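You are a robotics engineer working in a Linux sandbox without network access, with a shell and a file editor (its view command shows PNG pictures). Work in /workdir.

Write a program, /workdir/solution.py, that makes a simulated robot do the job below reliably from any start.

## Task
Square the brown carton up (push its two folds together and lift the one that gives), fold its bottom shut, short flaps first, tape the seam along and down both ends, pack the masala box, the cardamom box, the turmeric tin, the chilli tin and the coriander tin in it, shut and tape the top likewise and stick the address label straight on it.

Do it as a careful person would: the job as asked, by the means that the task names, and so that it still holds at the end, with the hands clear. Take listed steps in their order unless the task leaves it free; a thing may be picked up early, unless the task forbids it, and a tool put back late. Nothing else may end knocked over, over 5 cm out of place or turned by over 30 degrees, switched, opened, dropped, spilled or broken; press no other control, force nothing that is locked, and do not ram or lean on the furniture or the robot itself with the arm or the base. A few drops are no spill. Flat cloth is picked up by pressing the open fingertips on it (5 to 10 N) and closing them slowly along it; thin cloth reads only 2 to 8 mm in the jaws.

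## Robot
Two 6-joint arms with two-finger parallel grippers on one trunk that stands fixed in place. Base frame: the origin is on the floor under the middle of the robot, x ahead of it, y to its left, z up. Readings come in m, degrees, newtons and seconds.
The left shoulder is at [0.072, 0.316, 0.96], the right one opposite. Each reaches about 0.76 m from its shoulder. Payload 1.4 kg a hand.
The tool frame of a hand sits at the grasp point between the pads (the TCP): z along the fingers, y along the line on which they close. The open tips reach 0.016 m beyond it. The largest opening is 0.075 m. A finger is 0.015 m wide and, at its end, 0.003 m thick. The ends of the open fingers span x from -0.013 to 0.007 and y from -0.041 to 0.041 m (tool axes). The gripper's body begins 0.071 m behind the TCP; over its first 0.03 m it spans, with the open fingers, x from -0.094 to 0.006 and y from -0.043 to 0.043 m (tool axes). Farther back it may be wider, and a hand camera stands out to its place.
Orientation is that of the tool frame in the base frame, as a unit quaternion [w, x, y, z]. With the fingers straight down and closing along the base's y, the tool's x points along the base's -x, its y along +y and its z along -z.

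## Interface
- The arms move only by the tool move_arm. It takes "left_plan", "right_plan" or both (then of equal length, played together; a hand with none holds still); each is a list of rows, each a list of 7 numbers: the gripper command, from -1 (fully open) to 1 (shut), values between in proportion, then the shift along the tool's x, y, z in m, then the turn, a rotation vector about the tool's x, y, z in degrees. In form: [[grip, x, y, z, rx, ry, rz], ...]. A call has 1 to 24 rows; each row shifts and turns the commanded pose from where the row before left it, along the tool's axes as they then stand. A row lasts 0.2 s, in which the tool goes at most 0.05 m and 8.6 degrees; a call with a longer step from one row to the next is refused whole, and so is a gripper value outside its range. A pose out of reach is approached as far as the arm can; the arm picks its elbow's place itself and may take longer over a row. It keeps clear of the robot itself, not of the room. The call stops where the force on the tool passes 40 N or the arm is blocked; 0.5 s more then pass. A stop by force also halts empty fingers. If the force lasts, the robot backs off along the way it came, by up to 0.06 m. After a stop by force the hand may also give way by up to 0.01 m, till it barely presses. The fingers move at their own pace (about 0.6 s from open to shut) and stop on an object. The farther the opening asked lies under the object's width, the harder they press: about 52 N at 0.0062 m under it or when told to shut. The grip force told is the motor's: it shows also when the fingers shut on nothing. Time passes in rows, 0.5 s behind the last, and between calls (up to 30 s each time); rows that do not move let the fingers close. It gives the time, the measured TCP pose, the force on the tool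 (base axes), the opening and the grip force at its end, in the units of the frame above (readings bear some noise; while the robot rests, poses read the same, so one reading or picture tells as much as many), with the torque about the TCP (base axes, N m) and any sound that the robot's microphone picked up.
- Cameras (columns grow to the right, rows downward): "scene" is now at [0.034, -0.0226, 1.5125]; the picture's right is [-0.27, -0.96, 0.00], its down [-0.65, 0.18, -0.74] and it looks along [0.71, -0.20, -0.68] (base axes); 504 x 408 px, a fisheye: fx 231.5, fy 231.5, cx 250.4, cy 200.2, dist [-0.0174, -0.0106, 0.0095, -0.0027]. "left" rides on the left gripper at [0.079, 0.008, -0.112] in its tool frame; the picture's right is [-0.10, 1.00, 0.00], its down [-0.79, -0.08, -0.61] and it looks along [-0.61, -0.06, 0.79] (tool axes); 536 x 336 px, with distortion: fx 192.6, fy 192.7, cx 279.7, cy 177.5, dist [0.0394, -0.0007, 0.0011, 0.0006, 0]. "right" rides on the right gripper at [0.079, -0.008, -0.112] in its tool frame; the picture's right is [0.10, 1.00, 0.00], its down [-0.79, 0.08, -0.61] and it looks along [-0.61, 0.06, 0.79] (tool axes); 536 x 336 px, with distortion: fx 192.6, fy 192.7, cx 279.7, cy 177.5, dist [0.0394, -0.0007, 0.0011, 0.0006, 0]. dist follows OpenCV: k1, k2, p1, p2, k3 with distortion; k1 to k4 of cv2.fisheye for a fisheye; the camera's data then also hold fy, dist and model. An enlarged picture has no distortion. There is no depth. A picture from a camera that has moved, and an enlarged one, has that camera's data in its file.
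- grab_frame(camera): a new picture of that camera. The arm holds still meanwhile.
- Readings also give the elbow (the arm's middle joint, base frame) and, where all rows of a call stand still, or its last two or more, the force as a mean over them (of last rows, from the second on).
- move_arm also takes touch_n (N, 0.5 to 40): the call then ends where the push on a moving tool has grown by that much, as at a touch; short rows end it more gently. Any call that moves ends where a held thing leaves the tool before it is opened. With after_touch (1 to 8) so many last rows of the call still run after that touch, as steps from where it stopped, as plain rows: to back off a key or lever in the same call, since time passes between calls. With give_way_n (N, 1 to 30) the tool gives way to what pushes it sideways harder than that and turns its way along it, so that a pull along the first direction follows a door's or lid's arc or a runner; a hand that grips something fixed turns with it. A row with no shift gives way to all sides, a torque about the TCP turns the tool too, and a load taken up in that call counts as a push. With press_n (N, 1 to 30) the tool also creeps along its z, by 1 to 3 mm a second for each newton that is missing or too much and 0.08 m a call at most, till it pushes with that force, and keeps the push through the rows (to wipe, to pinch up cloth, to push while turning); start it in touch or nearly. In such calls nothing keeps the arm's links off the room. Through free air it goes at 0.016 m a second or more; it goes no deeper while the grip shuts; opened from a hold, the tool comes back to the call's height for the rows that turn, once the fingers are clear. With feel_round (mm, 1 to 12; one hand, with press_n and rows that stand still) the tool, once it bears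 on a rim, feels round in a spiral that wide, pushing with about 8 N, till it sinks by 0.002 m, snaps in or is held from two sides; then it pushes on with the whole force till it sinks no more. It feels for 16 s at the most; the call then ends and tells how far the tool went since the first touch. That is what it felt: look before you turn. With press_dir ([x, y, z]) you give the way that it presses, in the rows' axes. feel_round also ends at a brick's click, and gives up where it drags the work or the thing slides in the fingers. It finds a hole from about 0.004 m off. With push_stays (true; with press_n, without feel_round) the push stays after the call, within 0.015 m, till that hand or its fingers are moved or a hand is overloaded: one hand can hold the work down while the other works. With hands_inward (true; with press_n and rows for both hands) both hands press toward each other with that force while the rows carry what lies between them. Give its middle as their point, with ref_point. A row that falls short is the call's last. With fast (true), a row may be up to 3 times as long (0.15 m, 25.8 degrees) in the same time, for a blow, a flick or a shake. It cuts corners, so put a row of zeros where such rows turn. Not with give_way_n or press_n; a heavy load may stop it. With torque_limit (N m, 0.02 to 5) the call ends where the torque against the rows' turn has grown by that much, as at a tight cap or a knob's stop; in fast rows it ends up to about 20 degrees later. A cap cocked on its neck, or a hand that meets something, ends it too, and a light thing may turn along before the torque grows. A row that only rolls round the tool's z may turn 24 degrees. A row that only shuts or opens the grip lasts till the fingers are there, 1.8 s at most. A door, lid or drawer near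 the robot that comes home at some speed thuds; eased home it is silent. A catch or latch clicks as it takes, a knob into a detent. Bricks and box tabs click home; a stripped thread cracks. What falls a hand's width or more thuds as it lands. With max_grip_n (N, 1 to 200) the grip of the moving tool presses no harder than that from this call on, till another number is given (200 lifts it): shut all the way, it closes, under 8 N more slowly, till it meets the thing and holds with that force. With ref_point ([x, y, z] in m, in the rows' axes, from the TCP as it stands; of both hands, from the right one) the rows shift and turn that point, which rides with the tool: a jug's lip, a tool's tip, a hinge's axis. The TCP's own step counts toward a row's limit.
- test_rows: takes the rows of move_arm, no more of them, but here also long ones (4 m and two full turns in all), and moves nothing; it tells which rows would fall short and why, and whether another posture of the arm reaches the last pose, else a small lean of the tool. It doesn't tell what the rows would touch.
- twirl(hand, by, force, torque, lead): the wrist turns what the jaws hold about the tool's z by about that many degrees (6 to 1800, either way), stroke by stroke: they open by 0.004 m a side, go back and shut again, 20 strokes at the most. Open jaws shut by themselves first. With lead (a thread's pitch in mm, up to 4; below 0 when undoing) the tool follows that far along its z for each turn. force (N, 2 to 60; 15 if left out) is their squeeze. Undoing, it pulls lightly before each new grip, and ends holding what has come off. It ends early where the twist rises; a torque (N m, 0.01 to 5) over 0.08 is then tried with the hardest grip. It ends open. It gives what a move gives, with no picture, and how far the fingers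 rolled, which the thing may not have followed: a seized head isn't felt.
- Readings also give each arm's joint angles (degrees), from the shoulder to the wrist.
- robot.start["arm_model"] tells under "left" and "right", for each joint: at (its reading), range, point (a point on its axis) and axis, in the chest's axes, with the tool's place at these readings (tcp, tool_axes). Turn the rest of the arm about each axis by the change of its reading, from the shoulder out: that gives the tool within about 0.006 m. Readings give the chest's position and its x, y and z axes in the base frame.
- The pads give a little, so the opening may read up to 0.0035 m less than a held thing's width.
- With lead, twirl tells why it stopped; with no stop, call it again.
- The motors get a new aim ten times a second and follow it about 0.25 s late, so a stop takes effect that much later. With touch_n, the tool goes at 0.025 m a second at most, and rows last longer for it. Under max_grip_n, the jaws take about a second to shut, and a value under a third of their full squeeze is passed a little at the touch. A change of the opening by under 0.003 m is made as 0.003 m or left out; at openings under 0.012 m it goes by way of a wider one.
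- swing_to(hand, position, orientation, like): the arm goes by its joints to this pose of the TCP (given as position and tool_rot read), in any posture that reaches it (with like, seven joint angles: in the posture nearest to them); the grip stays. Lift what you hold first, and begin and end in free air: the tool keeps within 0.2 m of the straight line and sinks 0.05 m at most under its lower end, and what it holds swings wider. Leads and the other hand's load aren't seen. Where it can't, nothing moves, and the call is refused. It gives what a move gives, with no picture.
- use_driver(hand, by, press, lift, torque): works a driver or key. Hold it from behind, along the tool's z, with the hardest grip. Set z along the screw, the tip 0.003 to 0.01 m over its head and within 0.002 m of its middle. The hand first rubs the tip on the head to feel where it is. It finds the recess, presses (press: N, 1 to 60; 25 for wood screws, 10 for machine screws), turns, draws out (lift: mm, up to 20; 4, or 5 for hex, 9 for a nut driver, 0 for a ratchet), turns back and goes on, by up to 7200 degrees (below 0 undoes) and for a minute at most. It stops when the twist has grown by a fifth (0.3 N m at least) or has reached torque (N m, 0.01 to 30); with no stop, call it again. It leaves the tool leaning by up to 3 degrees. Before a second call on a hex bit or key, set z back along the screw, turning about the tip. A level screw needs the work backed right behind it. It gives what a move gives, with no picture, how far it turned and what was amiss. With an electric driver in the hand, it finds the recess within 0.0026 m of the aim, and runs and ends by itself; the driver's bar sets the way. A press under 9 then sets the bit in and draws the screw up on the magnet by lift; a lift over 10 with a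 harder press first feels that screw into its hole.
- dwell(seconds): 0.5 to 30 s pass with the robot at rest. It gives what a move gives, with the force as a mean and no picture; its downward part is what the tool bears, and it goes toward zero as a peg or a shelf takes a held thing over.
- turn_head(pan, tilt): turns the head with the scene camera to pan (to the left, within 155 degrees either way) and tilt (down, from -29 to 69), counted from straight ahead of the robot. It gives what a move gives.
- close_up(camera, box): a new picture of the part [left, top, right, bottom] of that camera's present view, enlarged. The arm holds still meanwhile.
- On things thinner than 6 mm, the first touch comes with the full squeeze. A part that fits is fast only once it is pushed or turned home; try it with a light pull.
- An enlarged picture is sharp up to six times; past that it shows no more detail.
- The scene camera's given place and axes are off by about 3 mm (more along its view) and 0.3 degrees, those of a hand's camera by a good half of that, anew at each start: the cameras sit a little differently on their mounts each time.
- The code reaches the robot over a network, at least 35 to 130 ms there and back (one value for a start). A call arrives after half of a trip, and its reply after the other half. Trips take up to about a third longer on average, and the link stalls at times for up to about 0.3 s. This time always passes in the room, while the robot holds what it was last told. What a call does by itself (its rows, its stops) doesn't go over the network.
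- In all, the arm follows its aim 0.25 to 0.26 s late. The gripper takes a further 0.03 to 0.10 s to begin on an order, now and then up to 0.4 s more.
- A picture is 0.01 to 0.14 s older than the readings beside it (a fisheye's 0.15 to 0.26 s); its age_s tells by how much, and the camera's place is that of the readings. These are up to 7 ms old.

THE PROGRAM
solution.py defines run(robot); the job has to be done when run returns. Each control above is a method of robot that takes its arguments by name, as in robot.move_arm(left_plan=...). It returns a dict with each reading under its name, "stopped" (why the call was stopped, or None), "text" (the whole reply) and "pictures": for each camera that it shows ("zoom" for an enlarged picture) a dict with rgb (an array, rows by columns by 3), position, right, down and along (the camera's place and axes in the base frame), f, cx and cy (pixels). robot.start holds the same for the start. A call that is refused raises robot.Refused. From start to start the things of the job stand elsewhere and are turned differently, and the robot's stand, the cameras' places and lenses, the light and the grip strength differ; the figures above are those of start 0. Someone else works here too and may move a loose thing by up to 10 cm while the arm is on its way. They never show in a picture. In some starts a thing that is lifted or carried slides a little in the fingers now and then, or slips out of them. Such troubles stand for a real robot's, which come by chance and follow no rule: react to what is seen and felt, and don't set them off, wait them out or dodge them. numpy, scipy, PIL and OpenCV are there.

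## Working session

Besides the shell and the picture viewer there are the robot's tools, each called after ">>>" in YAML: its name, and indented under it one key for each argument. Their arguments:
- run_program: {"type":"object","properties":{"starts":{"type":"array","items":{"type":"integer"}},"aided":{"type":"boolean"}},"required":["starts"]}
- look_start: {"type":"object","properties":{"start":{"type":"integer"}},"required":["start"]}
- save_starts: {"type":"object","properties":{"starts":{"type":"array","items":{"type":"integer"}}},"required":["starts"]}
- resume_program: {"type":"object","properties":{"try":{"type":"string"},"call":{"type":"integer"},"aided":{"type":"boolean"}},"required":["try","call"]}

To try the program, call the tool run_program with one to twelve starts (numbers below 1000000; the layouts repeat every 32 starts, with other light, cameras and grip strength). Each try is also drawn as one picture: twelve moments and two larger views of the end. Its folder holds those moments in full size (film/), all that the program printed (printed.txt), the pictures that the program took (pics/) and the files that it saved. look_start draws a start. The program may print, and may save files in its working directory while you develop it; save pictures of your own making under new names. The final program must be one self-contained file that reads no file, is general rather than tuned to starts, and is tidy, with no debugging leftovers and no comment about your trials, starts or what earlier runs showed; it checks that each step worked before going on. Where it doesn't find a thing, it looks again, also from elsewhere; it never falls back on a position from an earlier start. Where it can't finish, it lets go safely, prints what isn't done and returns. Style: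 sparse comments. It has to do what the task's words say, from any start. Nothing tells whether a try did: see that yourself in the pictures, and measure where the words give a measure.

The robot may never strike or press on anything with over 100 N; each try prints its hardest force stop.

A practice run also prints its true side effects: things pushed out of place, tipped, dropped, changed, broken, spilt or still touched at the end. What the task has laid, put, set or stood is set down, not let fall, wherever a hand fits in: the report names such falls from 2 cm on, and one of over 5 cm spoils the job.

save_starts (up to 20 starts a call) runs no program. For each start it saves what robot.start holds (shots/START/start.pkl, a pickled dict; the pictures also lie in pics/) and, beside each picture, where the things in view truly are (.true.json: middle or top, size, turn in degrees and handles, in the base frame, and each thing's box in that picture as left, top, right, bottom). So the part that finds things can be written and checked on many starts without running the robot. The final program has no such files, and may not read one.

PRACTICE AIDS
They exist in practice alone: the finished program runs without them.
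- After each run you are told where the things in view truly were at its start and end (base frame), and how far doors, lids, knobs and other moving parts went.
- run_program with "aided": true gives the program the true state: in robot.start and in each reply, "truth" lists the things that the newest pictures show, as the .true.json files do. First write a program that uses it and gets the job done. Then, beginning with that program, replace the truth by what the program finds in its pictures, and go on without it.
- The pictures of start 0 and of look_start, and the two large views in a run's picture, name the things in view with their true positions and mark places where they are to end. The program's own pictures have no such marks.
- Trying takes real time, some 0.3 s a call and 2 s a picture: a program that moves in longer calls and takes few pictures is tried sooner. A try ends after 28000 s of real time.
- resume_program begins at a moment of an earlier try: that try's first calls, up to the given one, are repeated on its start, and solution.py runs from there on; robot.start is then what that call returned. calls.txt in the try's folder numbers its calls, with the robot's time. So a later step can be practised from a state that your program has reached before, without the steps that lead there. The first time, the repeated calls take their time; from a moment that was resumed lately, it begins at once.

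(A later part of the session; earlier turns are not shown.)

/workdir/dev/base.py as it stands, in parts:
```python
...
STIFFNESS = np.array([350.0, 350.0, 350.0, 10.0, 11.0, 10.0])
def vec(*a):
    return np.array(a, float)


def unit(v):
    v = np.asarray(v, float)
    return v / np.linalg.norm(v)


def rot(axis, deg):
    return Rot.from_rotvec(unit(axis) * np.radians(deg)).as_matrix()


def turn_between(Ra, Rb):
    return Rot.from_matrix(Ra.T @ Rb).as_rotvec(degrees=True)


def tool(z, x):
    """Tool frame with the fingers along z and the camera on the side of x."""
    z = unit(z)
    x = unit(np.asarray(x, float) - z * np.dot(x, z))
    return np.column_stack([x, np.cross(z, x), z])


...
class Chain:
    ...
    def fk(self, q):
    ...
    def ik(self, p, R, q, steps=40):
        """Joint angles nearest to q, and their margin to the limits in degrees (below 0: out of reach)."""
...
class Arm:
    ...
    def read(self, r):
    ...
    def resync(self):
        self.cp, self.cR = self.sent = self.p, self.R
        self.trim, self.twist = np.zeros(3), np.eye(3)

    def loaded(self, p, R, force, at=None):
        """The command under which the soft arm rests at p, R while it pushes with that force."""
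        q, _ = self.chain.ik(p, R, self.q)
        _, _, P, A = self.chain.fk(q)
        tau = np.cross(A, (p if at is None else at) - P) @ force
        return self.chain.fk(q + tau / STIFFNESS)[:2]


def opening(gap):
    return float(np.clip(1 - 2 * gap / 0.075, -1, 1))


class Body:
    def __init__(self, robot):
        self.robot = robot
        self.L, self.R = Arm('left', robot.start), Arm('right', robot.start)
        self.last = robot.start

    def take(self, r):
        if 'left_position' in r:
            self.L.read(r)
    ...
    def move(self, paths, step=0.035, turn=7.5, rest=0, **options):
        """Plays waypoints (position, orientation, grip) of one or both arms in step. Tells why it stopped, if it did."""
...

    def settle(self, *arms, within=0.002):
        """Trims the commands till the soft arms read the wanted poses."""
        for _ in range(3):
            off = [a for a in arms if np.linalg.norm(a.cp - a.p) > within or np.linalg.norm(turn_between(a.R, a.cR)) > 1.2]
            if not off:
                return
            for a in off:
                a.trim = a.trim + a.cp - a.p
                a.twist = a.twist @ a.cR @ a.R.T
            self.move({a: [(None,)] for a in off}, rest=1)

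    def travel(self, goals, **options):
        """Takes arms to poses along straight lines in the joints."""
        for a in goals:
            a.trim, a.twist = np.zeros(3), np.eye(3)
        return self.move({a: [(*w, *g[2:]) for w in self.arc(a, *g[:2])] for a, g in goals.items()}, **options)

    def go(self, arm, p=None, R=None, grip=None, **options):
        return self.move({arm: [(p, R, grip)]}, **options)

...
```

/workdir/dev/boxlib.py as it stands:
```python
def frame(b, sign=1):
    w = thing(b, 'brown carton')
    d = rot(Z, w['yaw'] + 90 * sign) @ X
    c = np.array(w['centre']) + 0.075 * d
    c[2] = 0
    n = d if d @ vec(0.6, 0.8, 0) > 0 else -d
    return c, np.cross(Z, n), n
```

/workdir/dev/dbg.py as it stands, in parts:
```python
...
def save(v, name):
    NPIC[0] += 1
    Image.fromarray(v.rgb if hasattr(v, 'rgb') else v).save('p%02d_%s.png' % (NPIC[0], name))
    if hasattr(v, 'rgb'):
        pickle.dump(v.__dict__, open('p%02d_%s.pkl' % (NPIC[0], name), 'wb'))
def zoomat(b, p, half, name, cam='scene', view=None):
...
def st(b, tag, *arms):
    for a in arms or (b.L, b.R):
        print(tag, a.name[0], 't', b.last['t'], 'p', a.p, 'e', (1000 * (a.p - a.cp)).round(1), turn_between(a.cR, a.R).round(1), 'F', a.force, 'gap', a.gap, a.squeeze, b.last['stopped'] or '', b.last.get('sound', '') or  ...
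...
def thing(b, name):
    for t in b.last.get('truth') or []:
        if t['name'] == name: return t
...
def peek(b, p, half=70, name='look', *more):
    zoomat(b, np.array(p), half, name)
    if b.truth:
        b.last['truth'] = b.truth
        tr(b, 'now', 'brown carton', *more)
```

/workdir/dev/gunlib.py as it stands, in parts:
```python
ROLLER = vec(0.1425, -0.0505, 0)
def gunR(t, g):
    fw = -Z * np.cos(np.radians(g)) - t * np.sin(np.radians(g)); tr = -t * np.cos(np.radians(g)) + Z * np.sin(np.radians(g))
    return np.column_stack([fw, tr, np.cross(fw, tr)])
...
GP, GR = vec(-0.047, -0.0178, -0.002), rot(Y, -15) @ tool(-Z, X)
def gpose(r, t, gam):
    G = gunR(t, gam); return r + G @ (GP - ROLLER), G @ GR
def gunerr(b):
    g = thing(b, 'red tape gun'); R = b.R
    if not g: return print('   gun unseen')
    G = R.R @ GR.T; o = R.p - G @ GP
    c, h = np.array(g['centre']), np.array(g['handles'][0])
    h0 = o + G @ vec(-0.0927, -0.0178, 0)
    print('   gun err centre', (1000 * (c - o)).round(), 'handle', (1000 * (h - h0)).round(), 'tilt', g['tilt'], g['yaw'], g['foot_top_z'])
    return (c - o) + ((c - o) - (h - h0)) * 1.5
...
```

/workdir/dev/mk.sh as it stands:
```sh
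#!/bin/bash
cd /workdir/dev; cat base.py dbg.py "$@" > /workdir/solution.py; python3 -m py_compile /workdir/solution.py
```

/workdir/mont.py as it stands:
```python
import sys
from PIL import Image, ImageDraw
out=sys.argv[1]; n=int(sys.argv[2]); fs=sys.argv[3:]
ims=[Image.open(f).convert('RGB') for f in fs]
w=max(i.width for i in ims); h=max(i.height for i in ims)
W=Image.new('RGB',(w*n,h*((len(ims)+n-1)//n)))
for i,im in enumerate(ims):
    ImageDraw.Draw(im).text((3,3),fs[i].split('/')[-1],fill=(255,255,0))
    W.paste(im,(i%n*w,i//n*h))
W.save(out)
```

View /tmp/m.png

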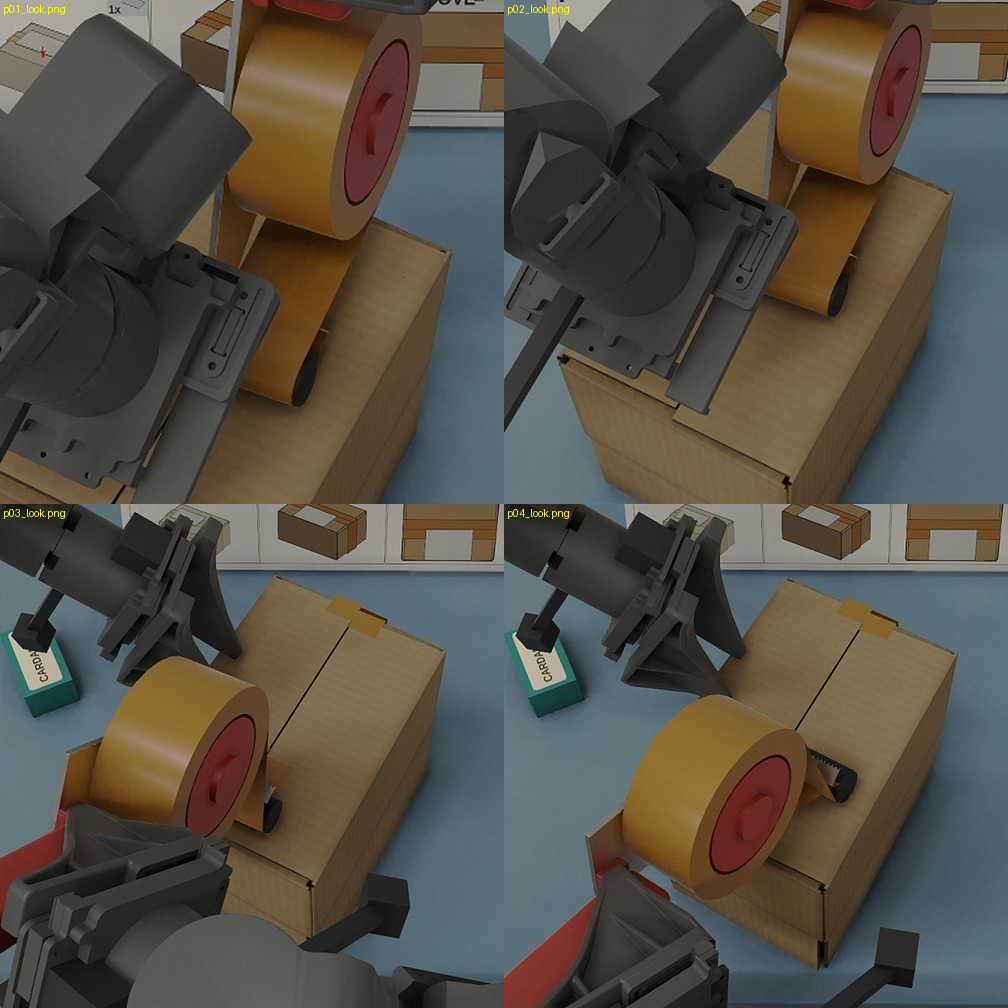

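```bash
cd /workdir/dev; cat > tapelib.py <<'EOF'
class Tape:
    def __init__(self, b, top, t):
        self.b, self.top, self.t, self.n = b, top, t, np.cross(t, Z)
    def at(self, s, h, ft, fz, gam):
        r = self.top + s * self.t + h * Z
        return self.b.R.loaded(*gpose(r, self.t, gam), ft * self.t - fz * Z, at=r)
    def where(self):
        R, t = self.b.R, self.t
        G = R.R @ GR.T; r = R.p + G @ (ROLLER - GP) - self.top
        return vec(r @ t, r @ self.n, r[2]), np.degrees(np.arctan2(-G[:, 0] @ t, -G[2, 0]))
    def play(self, *W, step=0.01):
        R = self.b.R
        for w in W:
            if self.b.move({R: [self.at(*w)]}, step=step, turn=4, rest=2): raise SystemExit
            r, g = self.where()
            print(w, (1000 * r).round(), 'g %d' % g, 'F', vec(R.force @ self.t, R.force @ self.n, R.force[2]).round())
EOF
cat > e17.py <<'EOF'
def run(robot):
    b = Body(robot); L, R = b.L, b.R
    c, t, n = vec(0.394, 0.017, 0), rot(Z, 152) @ X, rot(Z, 62) @ X
    top = c + 0.919 * Z + 0.010 * n - 0.005 * t + 0.002 * Z
    b.go(L, L.cp + 0.003 * Z, rest=2)
    T = Tape(b, top, t); play = T.play
    play((-0.124, -0.05, 2, 0, 0), (-0.124, -0.05, 5, 0, 0), (-0.124, -0.025, 4, -2, 0), (-0.124, -0.005, 1.5, -2, 0), (-0.122, 0.016, 0, -2, 5), (-0.10, 0.016, 2, 0, 12), (-0.1, 0.012, 1, 7, 12), (-0.06, 0.012, 2, 7, 12))
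    peek(b, top - 0.05 * t, 40)
    b.go(L, L.cp + 0.06 * Z + 0.02 * t, step=0.01); L.resync()
    z = unit(-Z - 1.4 * n - 0.4 * t); RL = tool(z, -Z); pl = c + 0.919 * Z + 0.06 * n - 0.014 * z
    b.move({L: [(L.cp + 0.1 * n,)]}); b.travel({L: (pl + 0.03 * Z + 0.03 * n, RL, opening(0.04))}); b.go(L, pl + 0.02 * Z); b.settle(L)
    b.move({L: [L.loaded(pl, RL, -14 * Z)]}, step=0.008, rest=2); st(b, 'side', L)
    play((0.0, 0.012, 2, 7, 20), (0.085, 0.012, 2, 7, 30))
    peek(b, top + 0.05 * t, 60)
    play((0.105, 0.012, 2, 3, 40), (0.135, 0.012, 2, 0, 50), (0.15, -0.02, 1, 1, 55), (0.124, -0.05, 0, 2, 60), (0.124, -0.05, -4, 2, 60))
    peek(b, top + 0.05 * t, 60)
EOF
./mk.sh boxlib.py gunlib.py tapelib.py e17.py
```

```text
(no output)
```

>>> resume_program:
  try: "030_start28"
  call: 135
  aided: true

```text
start 28: the program ran to its end; ended at 310 s after 25 calls; force stops 0; side effects: spice carton back bottom is still touched; tape gun is still touched; picture: runs/033_start28/film.png
truly, at the start (base frame, m): brown carton middle [0.415, 0.075, 0.742], turned -90.0 degrees; masala box middle [0.49, 0.444, 0.758], turned -144.0 degrees; brown carton inside top [0.37, 0.075, 0.818], turned -90.0 degrees; cardamom box middle [0.553, 0.277, 0.758], turned 27.0 degrees; turmeric tin middle [0.27, 0.364, 0.76], turned -55.0 degrees; chilli tin middle [0.374, 0.37, 0.76], turned 18.0 degrees; coriander tin middle [0.624, 0.187, 0.76], turned -115.0 degrees; address label middle [0.405, -0.43, 0.815], turned -90.0 degrees; label feeder middle [0.431, -0.43, 0.777], turned -90.0 degrees; red tape gun middle [0.438, -0.281, 0.769], turned 2.0 degrees; brown carton left bottom flap middle [0.33, 0.11, 0.748], turned to 0.0 degrees (shut 90.0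, open 0.0); brown carton left wall middle [0.415, 0.11, 0.748], turned to 2.0 degrees (shut 90.0, open 0.0); brown carton front bottom flap middle [0.326, 0.075, 0.742], turned to 0.0 degrees (shut 90.0, open 0.0); brown carton left top flap middle [0.5, 0.11, 0.748], turned to 0.0 degrees (shut 90.0, open 0.0); brown carton right bottom flap middle [0.33, -0.11, 0.744], turned to -0.0 degrees (shut 90.0, open 0.0); brown carton front top flap middle [0.504, 0.075, 0.742], turned to 0.0 degrees (shut 90.0, open 0.0)
truly, at the end (base frame, m): brown carton middle [0.356, -0.051, 0.866], turned -28.0 degrees; masala box middle [0.49, 0.444, 0.758], turned -144.0 degrees; brown carton inside top [0.392, 0.017, 0.911], turned -28.0 degrees; cardamom box middle [0.553, 0.277, 0.758], turned 27.0 degrees; turmeric tin middle [0.27, 0.364, 0.76], turned -55.0 degrees; chilli tin middle [0.374, 0.37, 0.76], turned 18.0 degrees; coriander tin middle [0.624, 0.187, 0.76], turned -115.0 degrees; address label middle [0.405, -0.43, 0.815], turned -90.0 degrees; brown carton back bottom flap middle [0.415, 0.048, 0.917], turned to 90.4 degrees (shut 90.0, open 0.0); red tape gun middle [0.189, 0.127, 1.01], turned -25.0 degrees; brown carton back wall middle [0.433, 0.082, 0.866], turned to 92.6 degrees (shut 90.0, open 0.0); brown carton right bottom flap middle [0.461, -0.017, 0.912], turned to 92.2 degrees (shut 90.0, open 0.0); brown carton left bottom flap middle [0.328, 0.048, 0.913], turned to 90.9 degrees (shut 90.0, open 0.0); brown carton front bottom flap middle [0.374, -0.017, 0.917], turned to 90.3 degrees (shut 90.0, open 0.0); brown carton left wall middle [0.295, 0.067, 0.866], turned to 87.4 degrees (shut 90.0, open 0.0); brown carton right wall middle [0.494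, -0.036, 0.866], turned to 87.4 degrees (shut 90.0, open 0.0)
truly, parts that move: brown carton left bottom flap turns from 90 (shut) to 0 (open) degrees: 0 at the start, 0 to 90.9 on the way, 90.9 at the end; brown carton left wall turns from 90 (shut) to 0 (open) degrees: 2 at the start, 2 to 87.4 on the way, 87.4 at the end; brown carton front bottom flap turns from 90 (shut) to 0 (open) degrees: 0 at the start, 0 to 90.3 on the way, 90.3 at the end; brown carton left top flap turns from 90 (shut) to 0 (open) degrees: 0 at the start, 0 to 0 on the way, -0 at the end; brown carton right bottom flap turns from 90 (shut) to 0 (open) degrees: -0 at the start, -0 to 92.2 on the way, 92.2 at the end; brown carton front top flap turns from 90 (shut) to 0 (open) degrees: 0 at the start, -0.8 to 0 on the way, -0.8 at the end; brown carton back bottom flap turns from 90 (shut) to 0 (open) degrees: 90.4 at the start, 90.4 to 90.4 on the way, 90.4 at the end; brown carton back wall turns from 90 (shut) to 0 (open) degrees: 92.6 at the start, 92.6 to 92.6 on the way, 92.6 at the end
   [t=271.6] heard: rip
(-0.124, -0.05, 2, 0, 0) [-126.   -4.  -53.] g 0 F [-8.  3. -3.]
(-0.124, -0.05, 5, 0, 0) [-122.   -4.  -53.] g 0 F [-8.  2. -5.]
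   [t=274.9] heard: rip
(-0.124, -0.025, 4, -2, 0) [-123.   -2.  -25.] g 0 F [-4. -0. -7.]
(-0.124, -0.005, 1.5, -2, 0) [-125.    2.   -2.] g 1 F [-3.  0. -6.]
(-0.122, 0.016, 0, -2, 5) [-116.    4.   22.] g 5 F [-3.  3. -3.]
(-0.1, 0.016, 2, 0, 12) [-67.  -7.  12.] g 7 F [-3.  3.  2.]
   [t=282.6] heard: snap, rip
(-0.1, 0.012, 1, 7, 12) [-67.  -9.   8.] g 7 F [-2.  2.  9.]
   [t=284.6] heard: rip
(-0.06, 0.012, 2, 7, 12) [-41.  -7.   9.] g 10 F [-2.  1.  9.]
   truth: bbf=90; brown carton [0.357, -0.05, 0.866] yaw -28.0 tilt 90; bw=93; fbf=90; ftf=-1; lbf=91; ltf=-0; lw=87; rbf=92
side l t 297.8 p [0.4262 0.0784 0.9283] e [  2.7 -23.5  24.7] [-1.  -9.4  3.5] F [ 0.22 -0.13 16.35] gap 0.0396 0.1  
   [t=300.6] heard: rip, rip
(0.0, 0.012, 2, 7, 20) [12. -2. 11.] g 19 F [-2.  1.  9.]
   [t=304.0] heard: rip, rip
(0.085, 0.012, 2, 7, 30) [93. -1. 13.] g 30 F [-1. -0.  9.]
   truth: bbf=90; brown carton [0.356, -0.051, 0.866] yaw -28.0 tilt 90; bw=93; fbf=90; lbf=91; ltf=-0; lw=87; rbf=92; rw=87
   [t=306.4] heard: rip
(0.105, 0.012, 2, 3, 40) [110.   3.  14.] g 41 F [-1. -1.  5.]
(0.135, 0.012, 2, 0, 50) [154.  -0.  -8.] g 48 F [-3. -3. -5.]
   [t=310.2] right hand out of reach, approached as far as the arm can: row 5 (row 5: the arm would meet the robot's body; short by 0.009 m and 1.0 degrees)
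```

```bash
cd /workdir; d=$(ls -d runs/* | tail -1); python3 mont.py /tmp/m.png 3 $d/p0[1-4]*.png; tail -12 $d/calls.txt | tr '\n' ';'; head -3 $d/printed.txt
```

```text
149 291.8 s move_arm;150 292.6 s move_arm;151 293.5 s move_arm;152 294.5 s move_arm;153 295.5 s move_arm;154 297.8 s move_arm;155 300.6 s move_arm;156 304.0 s move_arm;157 304.0 s close_up;158 306.4 s move_arm;159 308.6 s move_arm;160 310.2 s move_arm;   [t=271.6] heard: rip
(-0.124, -0.05, 2, 0, 0) [-126.   -4.  -53.] g 0 F [-8.  3. -3.]
(-0.124, -0.05, 5, 0, 0) [-122.   -4.  -53.] g 0 F [-8.  2. -5.]
```

View /tmp/m.png

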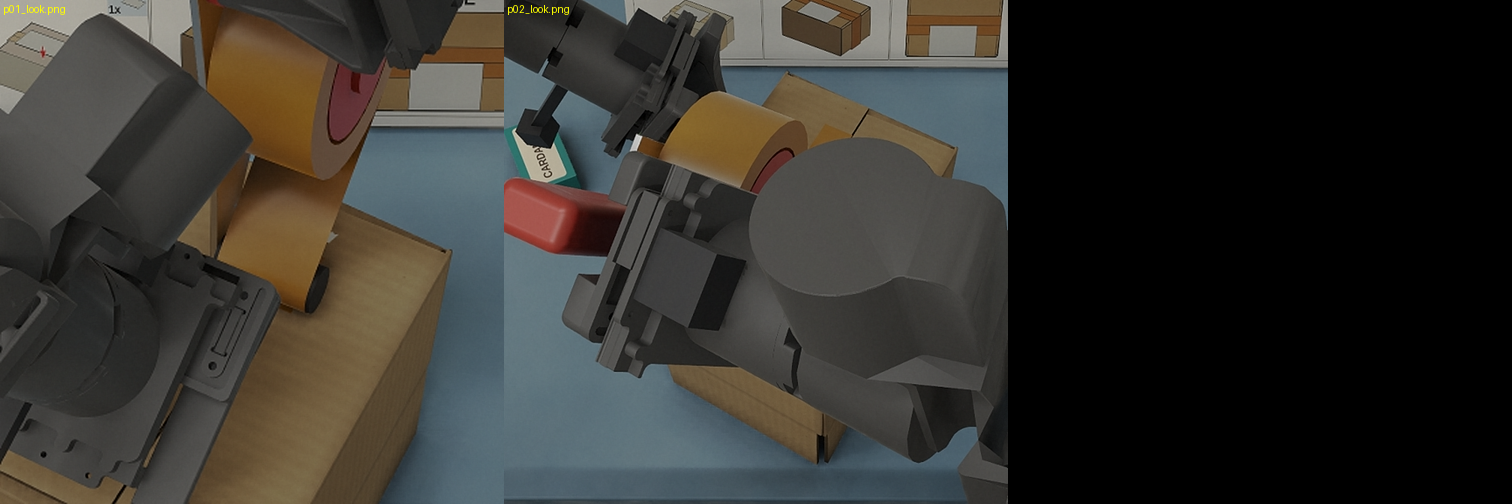

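```bash
cd /workdir/dev; cat > e18.py <<'EOF'
def run(robot):
    b = Body(robot); L, R = b.L, b.R
    c, t, n = vec(0.394, 0.017, 0), rot(Z, 152) @ X, rot(Z, 62) @ X
    top = c + 0.919 * Z + 0.010 * n - 0.005 * t + 0.002 * Z
    T = Tape(b, top, t); play = T.play
    sp, sR = T.at(0.0, 0.012, 2, 7, 20); R.trim = vec(0.008, 0.007, 0.016) * 0
    R.cp, R.cR = R.sent = sp, sR
    b.go(L, L.cp + 0.05 * Z + 0.02 * n, step=0.01); L.resync()
    z = unit(-Z - 0.9 * n - 0.5 * t)
    b.travel({L: (top + 0.11 * n + 0.09 * Z + 0.0 * t, tool(z, -Z), -1)})
    v = b.frame('left'); save(v, 'left')
    def look(tag): zoomat(b, top + 0.02 * t + 0.01 * Z, 55, tag, cam='left', view=v)
    look('a')
    play((0.0, 0.03, 1, 0, 20)); look('lift')
    play((0.025, 0.03, 1, 0, 20)); look('air')
    play((0.025, 0.012, 1, 7, 20)); look('land')
    play((0.05, 0.012, 1.5, 2, 20)); look('2N')
    play((0.075, 0.012, 1.5, 4, 20)); look('4N')
    for g in (0, -20, -35, -45, -55): play((0.075, 0.012, 1, 5, g))
    look('tilt')
    play((0.1, 0.05, 1, 0, -45)); look('off')
EOF
./mk.sh boxlib.py gunlib.py tapelib.py e18.py
```

```text
(no output)
```

>>> resume_program:
  try: "033_start28"
  call: 155
  aided: true

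```text
start 28: the program ran to its end; ended at 328 s after 22 calls; force stops 0; side effects: tape gun is still touched; picture: runs/034_start28/film.png
truly, at the start (base frame, m): brown carton middle [0.415, 0.075, 0.742], turned -90.0 degrees; masala box middle [0.49, 0.444, 0.758], turned -144.0 degrees; brown carton inside top [0.37, 0.075, 0.818], turned -90.0 degrees; cardamom box middle [0.553, 0.277, 0.758], turned 27.0 degrees; turmeric tin middle [0.27, 0.364, 0.76], turned -55.0 degrees; chilli tin middle [0.374, 0.37, 0.76], turned 18.0 degrees; coriander tin middle [0.624, 0.187, 0.76], turned -115.0 degrees; address label middle [0.405, -0.43, 0.815], turned -90.0 degrees; label feeder middle [0.431, -0.43, 0.777], turned -90.0 degrees; red tape gun middle [0.438, -0.281, 0.769], turned 2.0 degrees; brown carton left bottom flap middle [0.33, 0.11, 0.748], turned to 0.0 degrees (shut 90.0, open 0.0); brown carton left wall middle [0.415, 0.11, 0.748], turned to 2.0 degrees (shut 90.0, open 0.0); brown carton front bottom flap middle [0.326, 0.075, 0.742], turned to 0.0 degrees (shut 90.0, open 0.0); brown carton left top flap middle [0.5, 0.11, 0.748], turned to 0.0 degrees (shut 90.0, open 0.0); brown carton right bottom flap middle [0.33, -0.11, 0.744], turned to -0.0 degrees (shut 90.0, open 0.0); brown carton front top flap middle [0.504, 0.075, 0.742], turned to 0.0 degrees (shut 90.0, open 0.0)
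truly, at the end (base frame, m): brown carton middle [0.357, -0.05, 0.866], turned -28.0 degrees; masala box middle [0.49, 0.444, 0.758], turned -144.0 degrees; brown carton inside top [0.392, 0.018, 0.911], turned -28.0 degrees; cardamom box middle [0.553, 0.277, 0.758], turned 27.0 degrees; turmeric tin middle [0.27, 0.364, 0.76], turned -55.0 degrees; chilli tin middle [0.374, 0.37, 0.76], turned 18.0 degrees; coriander tin middle [0.624, 0.187, 0.76], turned -115.0 degrees; address label middle [0.405, -0.43, 0.815], turned -90.0 degrees; red tape gun middle [0.436, -0.004, 1.032], turned 157.0 degrees; brown carton back bottom flap middle [0.416, 0.049, 0.917], turned to 90.4 degrees (shut 90.0, open 0.0); brown carton back wall middle [0.433, 0.083, 0.866], turned to 92.6 degrees (shut 90.0, open 0.0); brown carton right bottom flap middle [0.461, -0.016, 0.912], turned to 92.2 degrees (shut 90.0, open 0.0); brown carton front bottom flap middle [0.374, -0.016, 0.917], turned to 90.3 degrees (shut 90.0, open 0.0); brown carton left bottom flap middle [0.329, 0.049, 0.913], turned to 90.9 degrees (shut 90.0, open 0.0); brown carton right wall middle [0.494, -0.035, 0.866], turned to 87.4 degrees (shut 90.0, open 0.0); brown carton left wall middle [0.296, 0.068, 0.866], turned to 87.4 degrees (shut 90.0, open 0.0)
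truly, parts that move: brown carton left bottom flap turns from 90 (shut) to 0 (open) degrees: 0 at the start, 0 to 90.9 on the way, 90.9 at the end; brown carton left wall turns from 90 (shut) to 0 (open) degrees: 2 at the start, 2 to 87.4 on the way, 87.4 at the end; brown carton front bottom flap turns from 90 (shut) to 0 (open) degrees: 0 at the start, 0 to 90.4 on the way, 90.3 at the end; brown carton left top flap turns from 90 (shut) to 0 (open) degrees: 0 at the start, 0 to 0 on the way, -0 at the end; brown carton right bottom flap turns from 90 (shut) to 0 (open) degrees: -0 at the start, -0 to 92.2 on the way, 92.2 at the end; brown carton front top flap turns from 90 (shut) to 0 (open) degrees: 0 at the start, 0 to 0 on the way, 0 at the end; brown carton back bottom flap turns from 90 (shut) to 0 (open) degrees: 90.4 at the start, 90.4 to 90.4 on the way, 90.4 at the end; brown carton back wall turns from 90 (shut) to 0 (open) degrees: 92.6 at the start, 92.6 to 92.6 on the way, 92.6 at the end
(0.0, 0.03, 1, 0, 20) [ 18. -14.  18.] g 18 F [ 1. -3. -6.]
(0.025, 0.03, 1, 0, 20) [ 41. -15.  18.] g 19 F [-1.  4.  0.]
   [t=310.5] heard: rip
(0.025, 0.012, 1, 7, 20) [39. -4. 12.] g 19 F [ 1.  0. 11.]
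   [t=312.7] heard: rip
(0.05, 0.012, 1.5, 2, 20) [56.  2. 16.] g 20 F [-1.  1.  3.]
   [t=314.4] heard: rip
(0.075, 0.012, 1.5, 4, 20) [80.  1. 15.] g 21 F [-1.  0.  4.]
(0.075, 0.012, 1, 5, 0) [78. -7. 11.] g 0 F [-0. -2.  3.]
(0.075, 0.012, 1, 5, -20) [ 81. -13.   6.] g -19 F [ 2. -2. -0.]
   [t=321.5] heard: rip
(0.075, 0.012, 1, 5, -35) [ 85. -17.   3.] g -35 F [ 3. -4. -1.]
(0.075, 0.012, 1, 5, -45) [72. -4. 10.] g -41 F [ 3. -4.  7.]
(0.075, 0.012, 1, 5, -55) [72.  1. 28.] g -51 F [ 0. -3. 17.]
(0.1, 0.05, 1, 0, -45) [106.  -9.  48.] g -44 F [-1.  1. -7.]
```

```bash
cd /workdir; d=$(ls -d runs/* | tail -1); python3 mont.py /tmp/m.png 3 $d/p0[1-9]*.png; tail -3 $d/calls.txt | tr '\n' ';'
```

```text
175 325.1 s close_up;176 328.2 s move_arm;177 328.3 s close_up;
```

View /tmp/m.png

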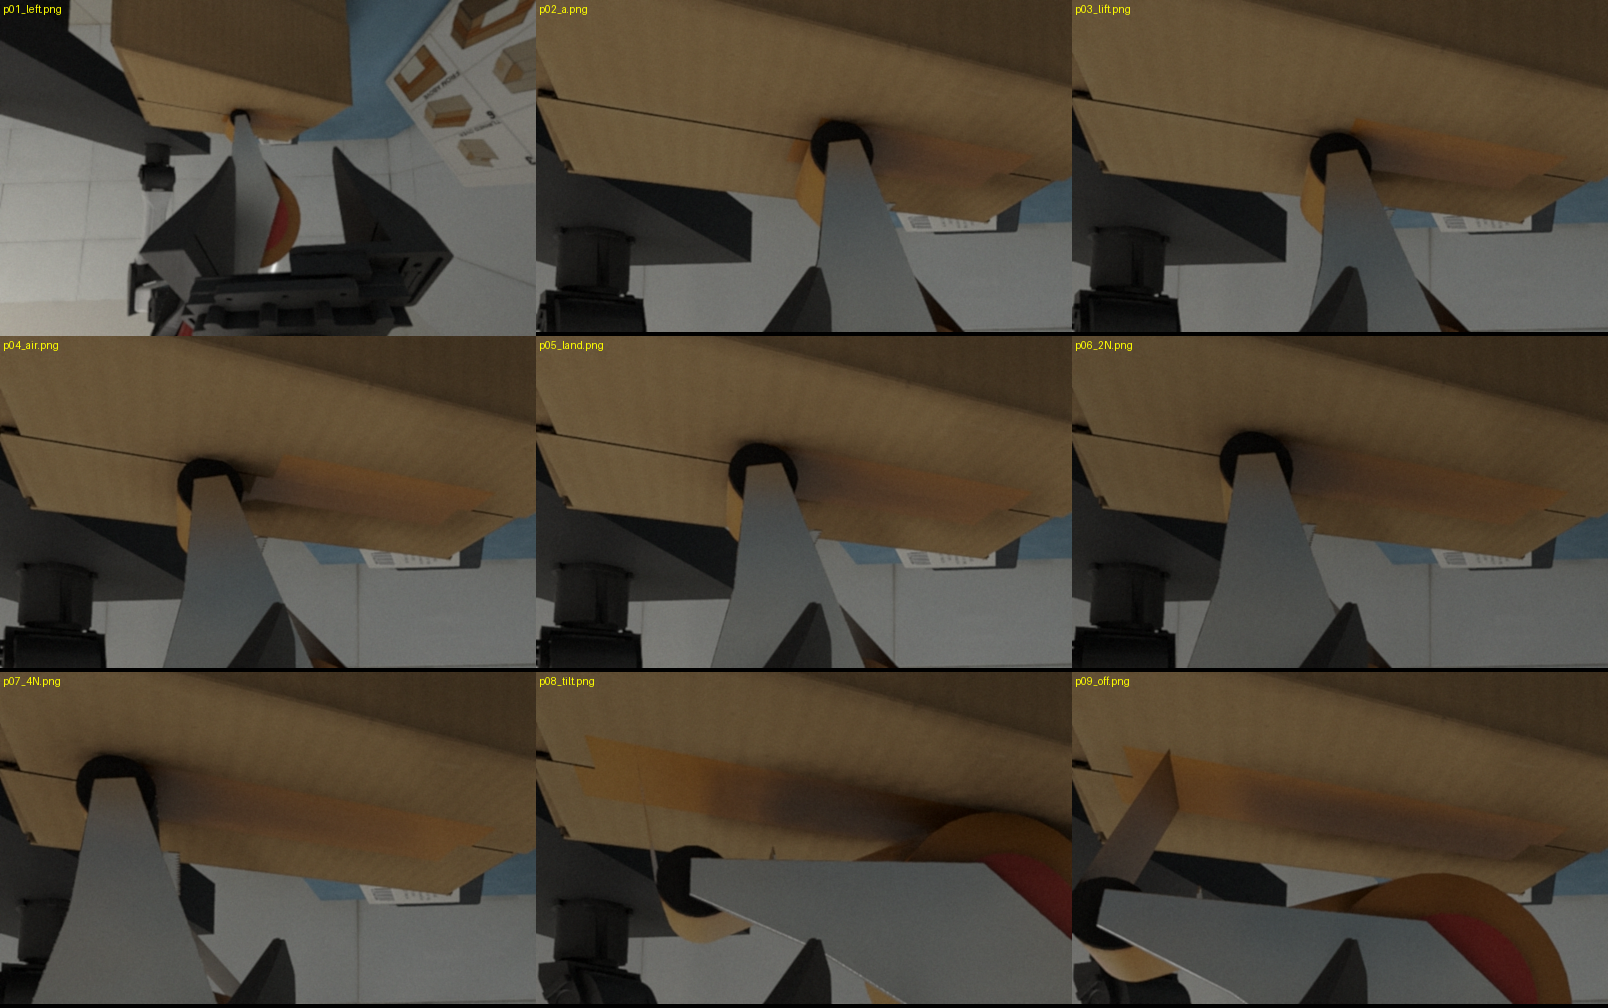

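```bash
cd /workdir/dev; python3 - <<'EOF'
s=open('base.py').read()
a=s.index('    def loaded('); e=s.index('def opening')
s=s[:a]+'''    def loaded(self, p, R, *pushes):
        """The command under which the soft arm rests at p, R while it exerts each (force, at point)."""
        q, _ = self.chain.ik(p, R, self.q)
        _, _, P, A = self.chain.fk(q)
        tau = sum(np.cross(A, at - P) @ force for force, at in pushes)
        return self.chain.fk(q + tau / STIFFNESS)[:2]


'''+s[e:]
s=s.replace('''        self.last = robot.start

''','''        self.last = robot.start
        self.heard = []

''',1).replace('''            self.last = r
''','''            self.last = r
            self.heard += str(r.get('heard', '')).split(', ')
''',1)
s=s.replace('''            off = [a for a in arms if np.linalg.norm(a.cp - a.p) > within or np.linalg.norm(turn_between(a.R, a.cR)) > 1.2]
            if not off:
                return
            for a in off:
                a.trim = a.trim + a.cp - a.p
                a.twist = a.twist @ a.cR @ a.R.T
''','''            off = {a: pose or (a.cp, a.cR) for a in arms}
            off = {a: (p, R) for a, (p, R) in off.items()
                   if np.linalg.norm(p - a.p) > within or np.linalg.norm(turn_between(a.R, R)) > 1.2}
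            if not off:
                return
            for a, (p, R) in off.items():
                a.trim = a.trim + p - a.p
                a.twist = a.twist @ R @ a.R.T
''').replace('def settle(self, *arms, within=0.002):','def settle(self, *arms, pose=None, within=0.002):')
open('base.py','w').write(s)
EOF
cat > tapelib.py <<'EOF'
class Tape:
    def __init__(self, b, top, t):
        self.b, self.top, self.t, self.n = b, top, t, np.cross(t, Z)
        self.side = 0.0
    def pose(self, s, h, gam):
        return gpose(self.top + s * self.t + h * Z, self.t, gam)
    def at(self, s, h, ft, fz, gam):
        r = self.top + s * self.t + h * Z + self.side * self.n
        G = gunR(self.t, gam)
        return self.b.R.loaded(*gpose(r, self.t, gam), (ft * self.t - fz * Z, r), (5 * Z, r + G @ (vec(0.02, 0, 0) - ROLLER)))
    def where(self):
        R, t = self.b.R, self.t
        G = R.R @ GR.T; r = R.p + G @ (ROLLER - GP) - self.top
        return vec(r @ t, r @ self.n, r[2]), np.degrees(np.arctan2(-G[:, 0] @ t, -G[2, 0]))
    def play(self, *W, step=0.01):
        R = self.b.R
        if self.b.move({R: [self.at(*w) for w in W]}, step=step, turn=4, rest=1): raise SystemExit
        r, g = self.where()
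        print(np.round(W[-1], 3).tolist(), (1000 * r).round(), 'g %d' % g, 'F', vec(R.force @ self.t, R.force @ self.n, R.force[2]).round())
        self.side -= 0.5 * r[1]
        return r
EOF
cat > e19.py <<'EOF'
def run(robot):
    b = Body(robot); L, R = b.L, b.R
    c, t, n = vec(0.394, 0.017, 0), rot(Z, 152) @ X, rot(Z, 62) @ X
    g = thing(b, 'red tape gun')
    gc = np.array(g['centre']); G = rot(Z, g['yaw'])
    h = gc + G @ GP
    b.travel({R: (h + 0.1 * Z, G @ GR, -1)}); b.go(R, h + 0.05 * Z, step=0.015); b.settle(R)
    b.go(R, h, step=0.01); b.go(R, grip=1)
    b.go(R, R.cp + 0.12 * Z - 0.03 * Y, step=0.02)
    top = c + 0.919 * Z
    T = Tape(b, top.copy(), t); play = T.play
    RL = tool(-Z - 0.6 * t, t); pl = top + 0.06 * t - 0.014 * RL[:, 2]
    b.travel({R: gpose(top - 0.17 * t - 0.05 * Z - 0.12 * n, t, 0), L: (pl + 0.08 * Z, RL, opening(0.06))}); b.settle(L)
    b.move({L: [L.loaded(pl + 0.004 * Z, RL, (-14 * Z, pl))]}, step=0.01, rest=2); st(b, 'pin', L)
    play((-0.16, -0.05, 0, 0, 0), step=0.015); b.settle(R, pose=T.pose(-0.16, -0.05, 0)); T.side = 0; print('trim', R.trim)
    peek(b, top - 0.1 * t + 0.1 * Z, 70); e = gunerr(b)
    T.top -= e if e is not None else 0
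    r = play((-0.124, -0.05, 4, 0, 0)); T.top += (r[0] + 0.124) * t
    r = play((-0.124, -0.02, 3, -1, 0), (-0.124, 0.02, 2.2, -1, 8))
    r = play((-0.1, 0.012, 0.3, 6, 12)); T.top += (r[2] - 0.012) * Z
    r = play((-0.05, 0.012, 1, 6, 15))
    b.go(L, L.cp + 0.06 * Z + 0.02 * t, step=0.01); L.resync()
    z = unit(-Z - 1.4 * n - 0.4 * t); RL = tool(z, -Z); pl = c + 0.919 * Z + 0.06 * n - 0.014 * z
    b.move({L: [(L.cp + 0.1 * n,)]}); b.travel({L: (pl + 0.03 * Z + 0.03 * n, RL, opening(0.04))}); b.go(L, pl + 0.02 * Z); b.settle(L)
    b.move({L: [L.loaded(pl, RL, (-14 * Z, pl))]}, step=0.008, rest=2)
    play((0.02, 0.012, 1, 6, 30)); r = play((0.09, 0.012, 1, 5, 47)); T.top += (r[2] - 0.012) * Z
    for s in np.arange(0.108, 0.16, 0.006):
        r = play((s, 0.012, 1, 4, 47))
        if r[2] < 0.001: break
    r = play((0.124, -0.012, -3, 1, 47)); r = play((0.124, -0.05, -3, 1, 47))
    peek(b, top + 0.05 * t, 60)
    b.heard = []
    for g in (40, 33, 26, 19, 12):
        play((0.124, -0.05, -3, 0, g))
        if 'snap' in b.heard: break
    play((0.17, -0.05, 0, 0, g)); play((0.17, 0.05, 0, 0, 0))
    b.go(L, L.cp + 0.06 * Z + 0.04 * n, step=0.01)
    b.travel({R: gpose(top - 0.2 * n + 0.02 * Z, t, 0)})
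    peek(b, top, 55)
EOF
./mk.sh boxlib.py gunlib.py tapelib.py e19.py
```

```text
(no output)
```

>>> resume_program:
  try: "029_start28"
  call: 117
  aided: true

```text
start 28: the program ran to its end; ended at 309 s after 41 calls; force stops 0; side effects: tape gun is still touched; picture: runs/035_start28/film.png
truly, at the start (base frame, m): brown carton middle [0.415, 0.075, 0.742], turned -90.0 degrees; masala box middle [0.49, 0.444, 0.758], turned -144.0 degrees; brown carton inside top [0.37, 0.075, 0.818], turned -90.0 degrees; cardamom box middle [0.553, 0.277, 0.758], turned 27.0 degrees; turmeric tin middle [0.27, 0.364, 0.76], turned -55.0 degrees; chilli tin middle [0.374, 0.37, 0.76], turned 18.0 degrees; coriander tin middle [0.624, 0.187, 0.76], turned -115.0 degrees; address label middle [0.405, -0.43, 0.815], turned -90.0 degrees; label feeder middle [0.431, -0.43, 0.777], turned -90.0 degrees; red tape gun middle [0.438, -0.281, 0.769], turned 2.0 degrees; brown carton left bottom flap middle [0.33, 0.11, 0.748], turned to 0.0 degrees (shut 90.0, open 0.0); brown carton left wall middle [0.415, 0.11, 0.748], turned to 2.0 degrees (shut 90.0, open 0.0); brown carton front bottom flap middle [0.326, 0.075, 0.742], turned to 0.0 degrees (shut 90.0, open 0.0); brown carton left top flap middle [0.5, 0.11, 0.748], turned to 0.0 degrees (shut 90.0, open 0.0); brown carton right bottom flap middle [0.33, -0.11, 0.744], turned to -0.0 degrees (shut 90.0, open 0.0); brown carton front top flap middle [0.504, 0.075, 0.742], turned to 0.0 degrees (shut 90.0, open 0.0)
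truly, at the end (base frame, m): brown carton middle [0.357, -0.051, 0.866], turned -27.0 degrees; masala box middle [0.49, 0.444, 0.758], turned -144.0 degrees; brown carton inside top [0.392, 0.017, 0.911], turned -27.0 degrees; cardamom box middle [0.553, 0.277, 0.758], turned 27.0 degrees; turmeric tin middle [0.27, 0.364, 0.76], turned -55.0 degrees; chilli tin middle [0.374, 0.37, 0.76], turned 18.0 degrees; coriander tin middle [0.624, 0.187, 0.76], turned -115.0 degrees; address label middle [0.405, -0.43, 0.815], turned -90.0 degrees; red tape gun middle [0.341, -0.19, 1.074], turned -175.0 degrees; brown carton back bottom flap middle [0.416, 0.049, 0.917], turned to 90.3 degrees (shut 90.0, open 0.0); brown carton back wall middle [0.433, 0.082, 0.866], turned to 92.6 degrees (shut 90.0, open 0.0); brown carton left bottom flap middle [0.329, 0.049, 0.913], turned to 90.7 degrees (shut 90.0, open 0.0); brown carton right bottom flap middle [0.461, -0.017, 0.912], turned to 92.1 degrees (shut 90.0, open 0.0); brown carton front bottom flap middle [0.374, -0.017, 0.917], turned to 90.3 degrees (shut 90.0, open 0.0); brown carton left wall middle [0.296, 0.068, 0.866], turned to 87.4 degrees (shut 90.0, open 0.0); brown carton back top flap middle [0.433, 0.082, 0.778], turned to 0.1 degrees (shut 90.0, open 0.0)
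truly, parts that move: brown carton left bottom flap turns from 90 (shut) to 0 (open) degrees: 0 at the start, 0 to 90.9 on the way, 90.7 at the end; brown carton left wall turns from 90 (shut) to 0 (open) degrees: 2 at the start, 2 to 87.4 on the way, 87.4 at the end; brown carton front bottom flap turns from 90 (shut) to 0 (open) degrees: 0 at the start, 0 to 90.3 on the way, 90.3 at the end; brown carton left top flap turns from 90 (shut) to 0 (open) degrees: 0 at the start, 0 to 0 on the way, -0 at the end; brown carton right bottom flap turns from 90 (shut) to 0 (open) degrees: -0 at the start, -0 to 92.3 on the way, 92.1 at the end; brown carton front top flap turns from 90 (shut) to 0 (open) degrees: 0 at the start, -0.4 to 0.8 on the way, 0.7 at the end; brown carton back bottom flap turns from 90 (shut) to 0 (open) degrees: 48.1 at the start, 48.1 to 90.4 on the way, 90.3 at the end; brown carton back wall turns from 90 (shut) to 0 (open) degrees: 92.6 at the start, 92.6 to 92.6 on the way, 92.6 at the end
pin l t 256.4 p [0.3242 0.0576 0.9352] e [ 13.7 -11.2  16.8] [ 0.1 -5.3 -1. ] F [-2.43  1.96 22.4 ] gap 0.0591 0.0  
[-0.16, -0.05, 0.0, 0.0, 0.0] [-162.   -4.  -48.] g 0 F [ 5. -4. -5.]
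trim [-0.0004  0.0014 -0.0063]
   truth: bbf=90; brown carton [0.356, -0.052, 0.866] yaw -28.0 tilt 90; btf=0; bw=93; fbf=90; ftf=1; lbf=91; ltf=-0; lw=87; rbf=92
   gun err centre [-0. -4. -3.] handle [ 7. -5. -2.] tilt 88 175.0 [0.85, 1.166]
   [t=264.1] heard: rip
[-0.124, -0.05, 4.0, 0.0, 0.0] [-121.   -6.  -58.] g -1 F [-9.  4. -3.]
[-0.124, 0.02, 2.2, -1.0, 8.0] [-100.    7.   17.] g 3 F [-2.  2. -5.]
   [t=268.7] heard: snap, rip
[-0.1, 0.012, 0.3, 6.0, 12.0] [-88.  -1.   8.] g 9 F [-3.  1.  7.]
   [t=270.9] heard: rip
[-0.05, 0.012, 1.0, 6.0, 15.0] [-45.   6.  14.] g 13 F [-3.  2.  7.]
   [t=287.0] heard: rip, rip
[0.02, 0.012, 1.0, 6.0, 30.0] [26.  7. 17.] g 28 F [-2.  3.  6.]
   [t=290.4] heard: rip, rip
[0.09, 0.012, 1.0, 5.0, 47.0] [96. -1. 16.] g 45 F [-1. -1.  4.]
   [t=291.5] heard: rip
[0.108, 0.012, 1.0, 4.0, 47.0] [118.  -0.  12.] g 44 F [-3. -2.  0.]
[0.114, 0.012, 1.0, 4.0, 47.0] [134.  -8.  -7.] g 41 F [-2. -2. -5.]
[0.124, -0.012, -3.0, 1.0, 47.0] [131. -11. -24.] g 44 F [ 2. -0. -2.]
[0.124, -0.05, -3.0, 1.0, 47.0] [131.  -7. -60.] g 44 F [ 2. -1. -1.]
   truth: bbf=90; brown carton [0.354, -0.055, 0.866] yaw -27.0 tilt 90; btf=-2; bw=93; fbf=90; lbf=91; lw=87; rbf=92; rw=87
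   [t=297.0] heard: snap
[0.124, -0.05, -3.0, 0.0, 40.0] [131.   3. -56.] g 37 F [ 6. -1. -6.]
[0.17, -0.05, 0.0, 0.0, 40.0] [179.   6. -51.] g 37 F [-4. -4. -6.]
[0.17, 0.05, 0.0, 0.0, 0.0] [171.  14.  58.] g -1 F [ 0. -4. -8.]
   truth: bbf=90; brown carton [0.357, -0.051, 0.866] yaw -27.0 tilt 90; btf=0; bw=93; fbf=90; lbf=91; lw=87; rbf=92; rw=87
```

```bash
cd /workdir; d=$(ls -d runs/* | tail -1); python3 mont.py /tmp/m.png 3 $d/p0[1-9]*.png; tail -3 $d/calls.txt | tr '\n' ';'; head -12 $d/printed.txt | cut -c1-150
```

```text
156 305.9 s move_arm;157 308.8 s move_arm;158 308.9 s close_up;pin l t 256.4 p [0.3242 0.0576 0.9352] e [ 13.7 -11.2  16.8] [ 0.1 -5.3 -1. ] F [-2.43  1.96 22.4 ] gap 0.0591 0.0  
[-0.16, -0.05, 0.0, 0.0, 0.0] [-162.   -4.  -48.] g 0 F [ 5. -4. -5.]
trim [-0.0004  0.0014 -0.0063]
   truth: bbf=90; brown carton [0.356, -0.052, 0.866] yaw -28.0 tilt 90; btf=0; bw=93; fbf=90; ftf=1; lbf=91; ltf=-0; lw=87; rbf=92
   gun err centre [-0. -4. -3.] handle [ 7. -5. -2.] tilt 88 175.0 [0.85, 1.166]
   [t=264.1] heard: rip
[-0.124, -0.05, 4.0, 0.0, 0.0] [-121.   -6.  -58.] g -1 F [-9.  4. -3.]
[-0.124, 0.02, 2.2, -1.0, 8.0] [-100.    7.   17.] g 3 F [-2.  2. -5.]
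   [t=268.7] heard: snap, rip
[-0.1, 0.012, 0.3, 6.0, 12.0] [-88.  -1.   8.] g 9 F [-3.  1.  7.]
   [t=270.9] heard: rip
[-0.05, 0.012, 1.0, 6.0, 15.0] [-45.   6.  14.] g 13 F [-3.  2.  7.]
```

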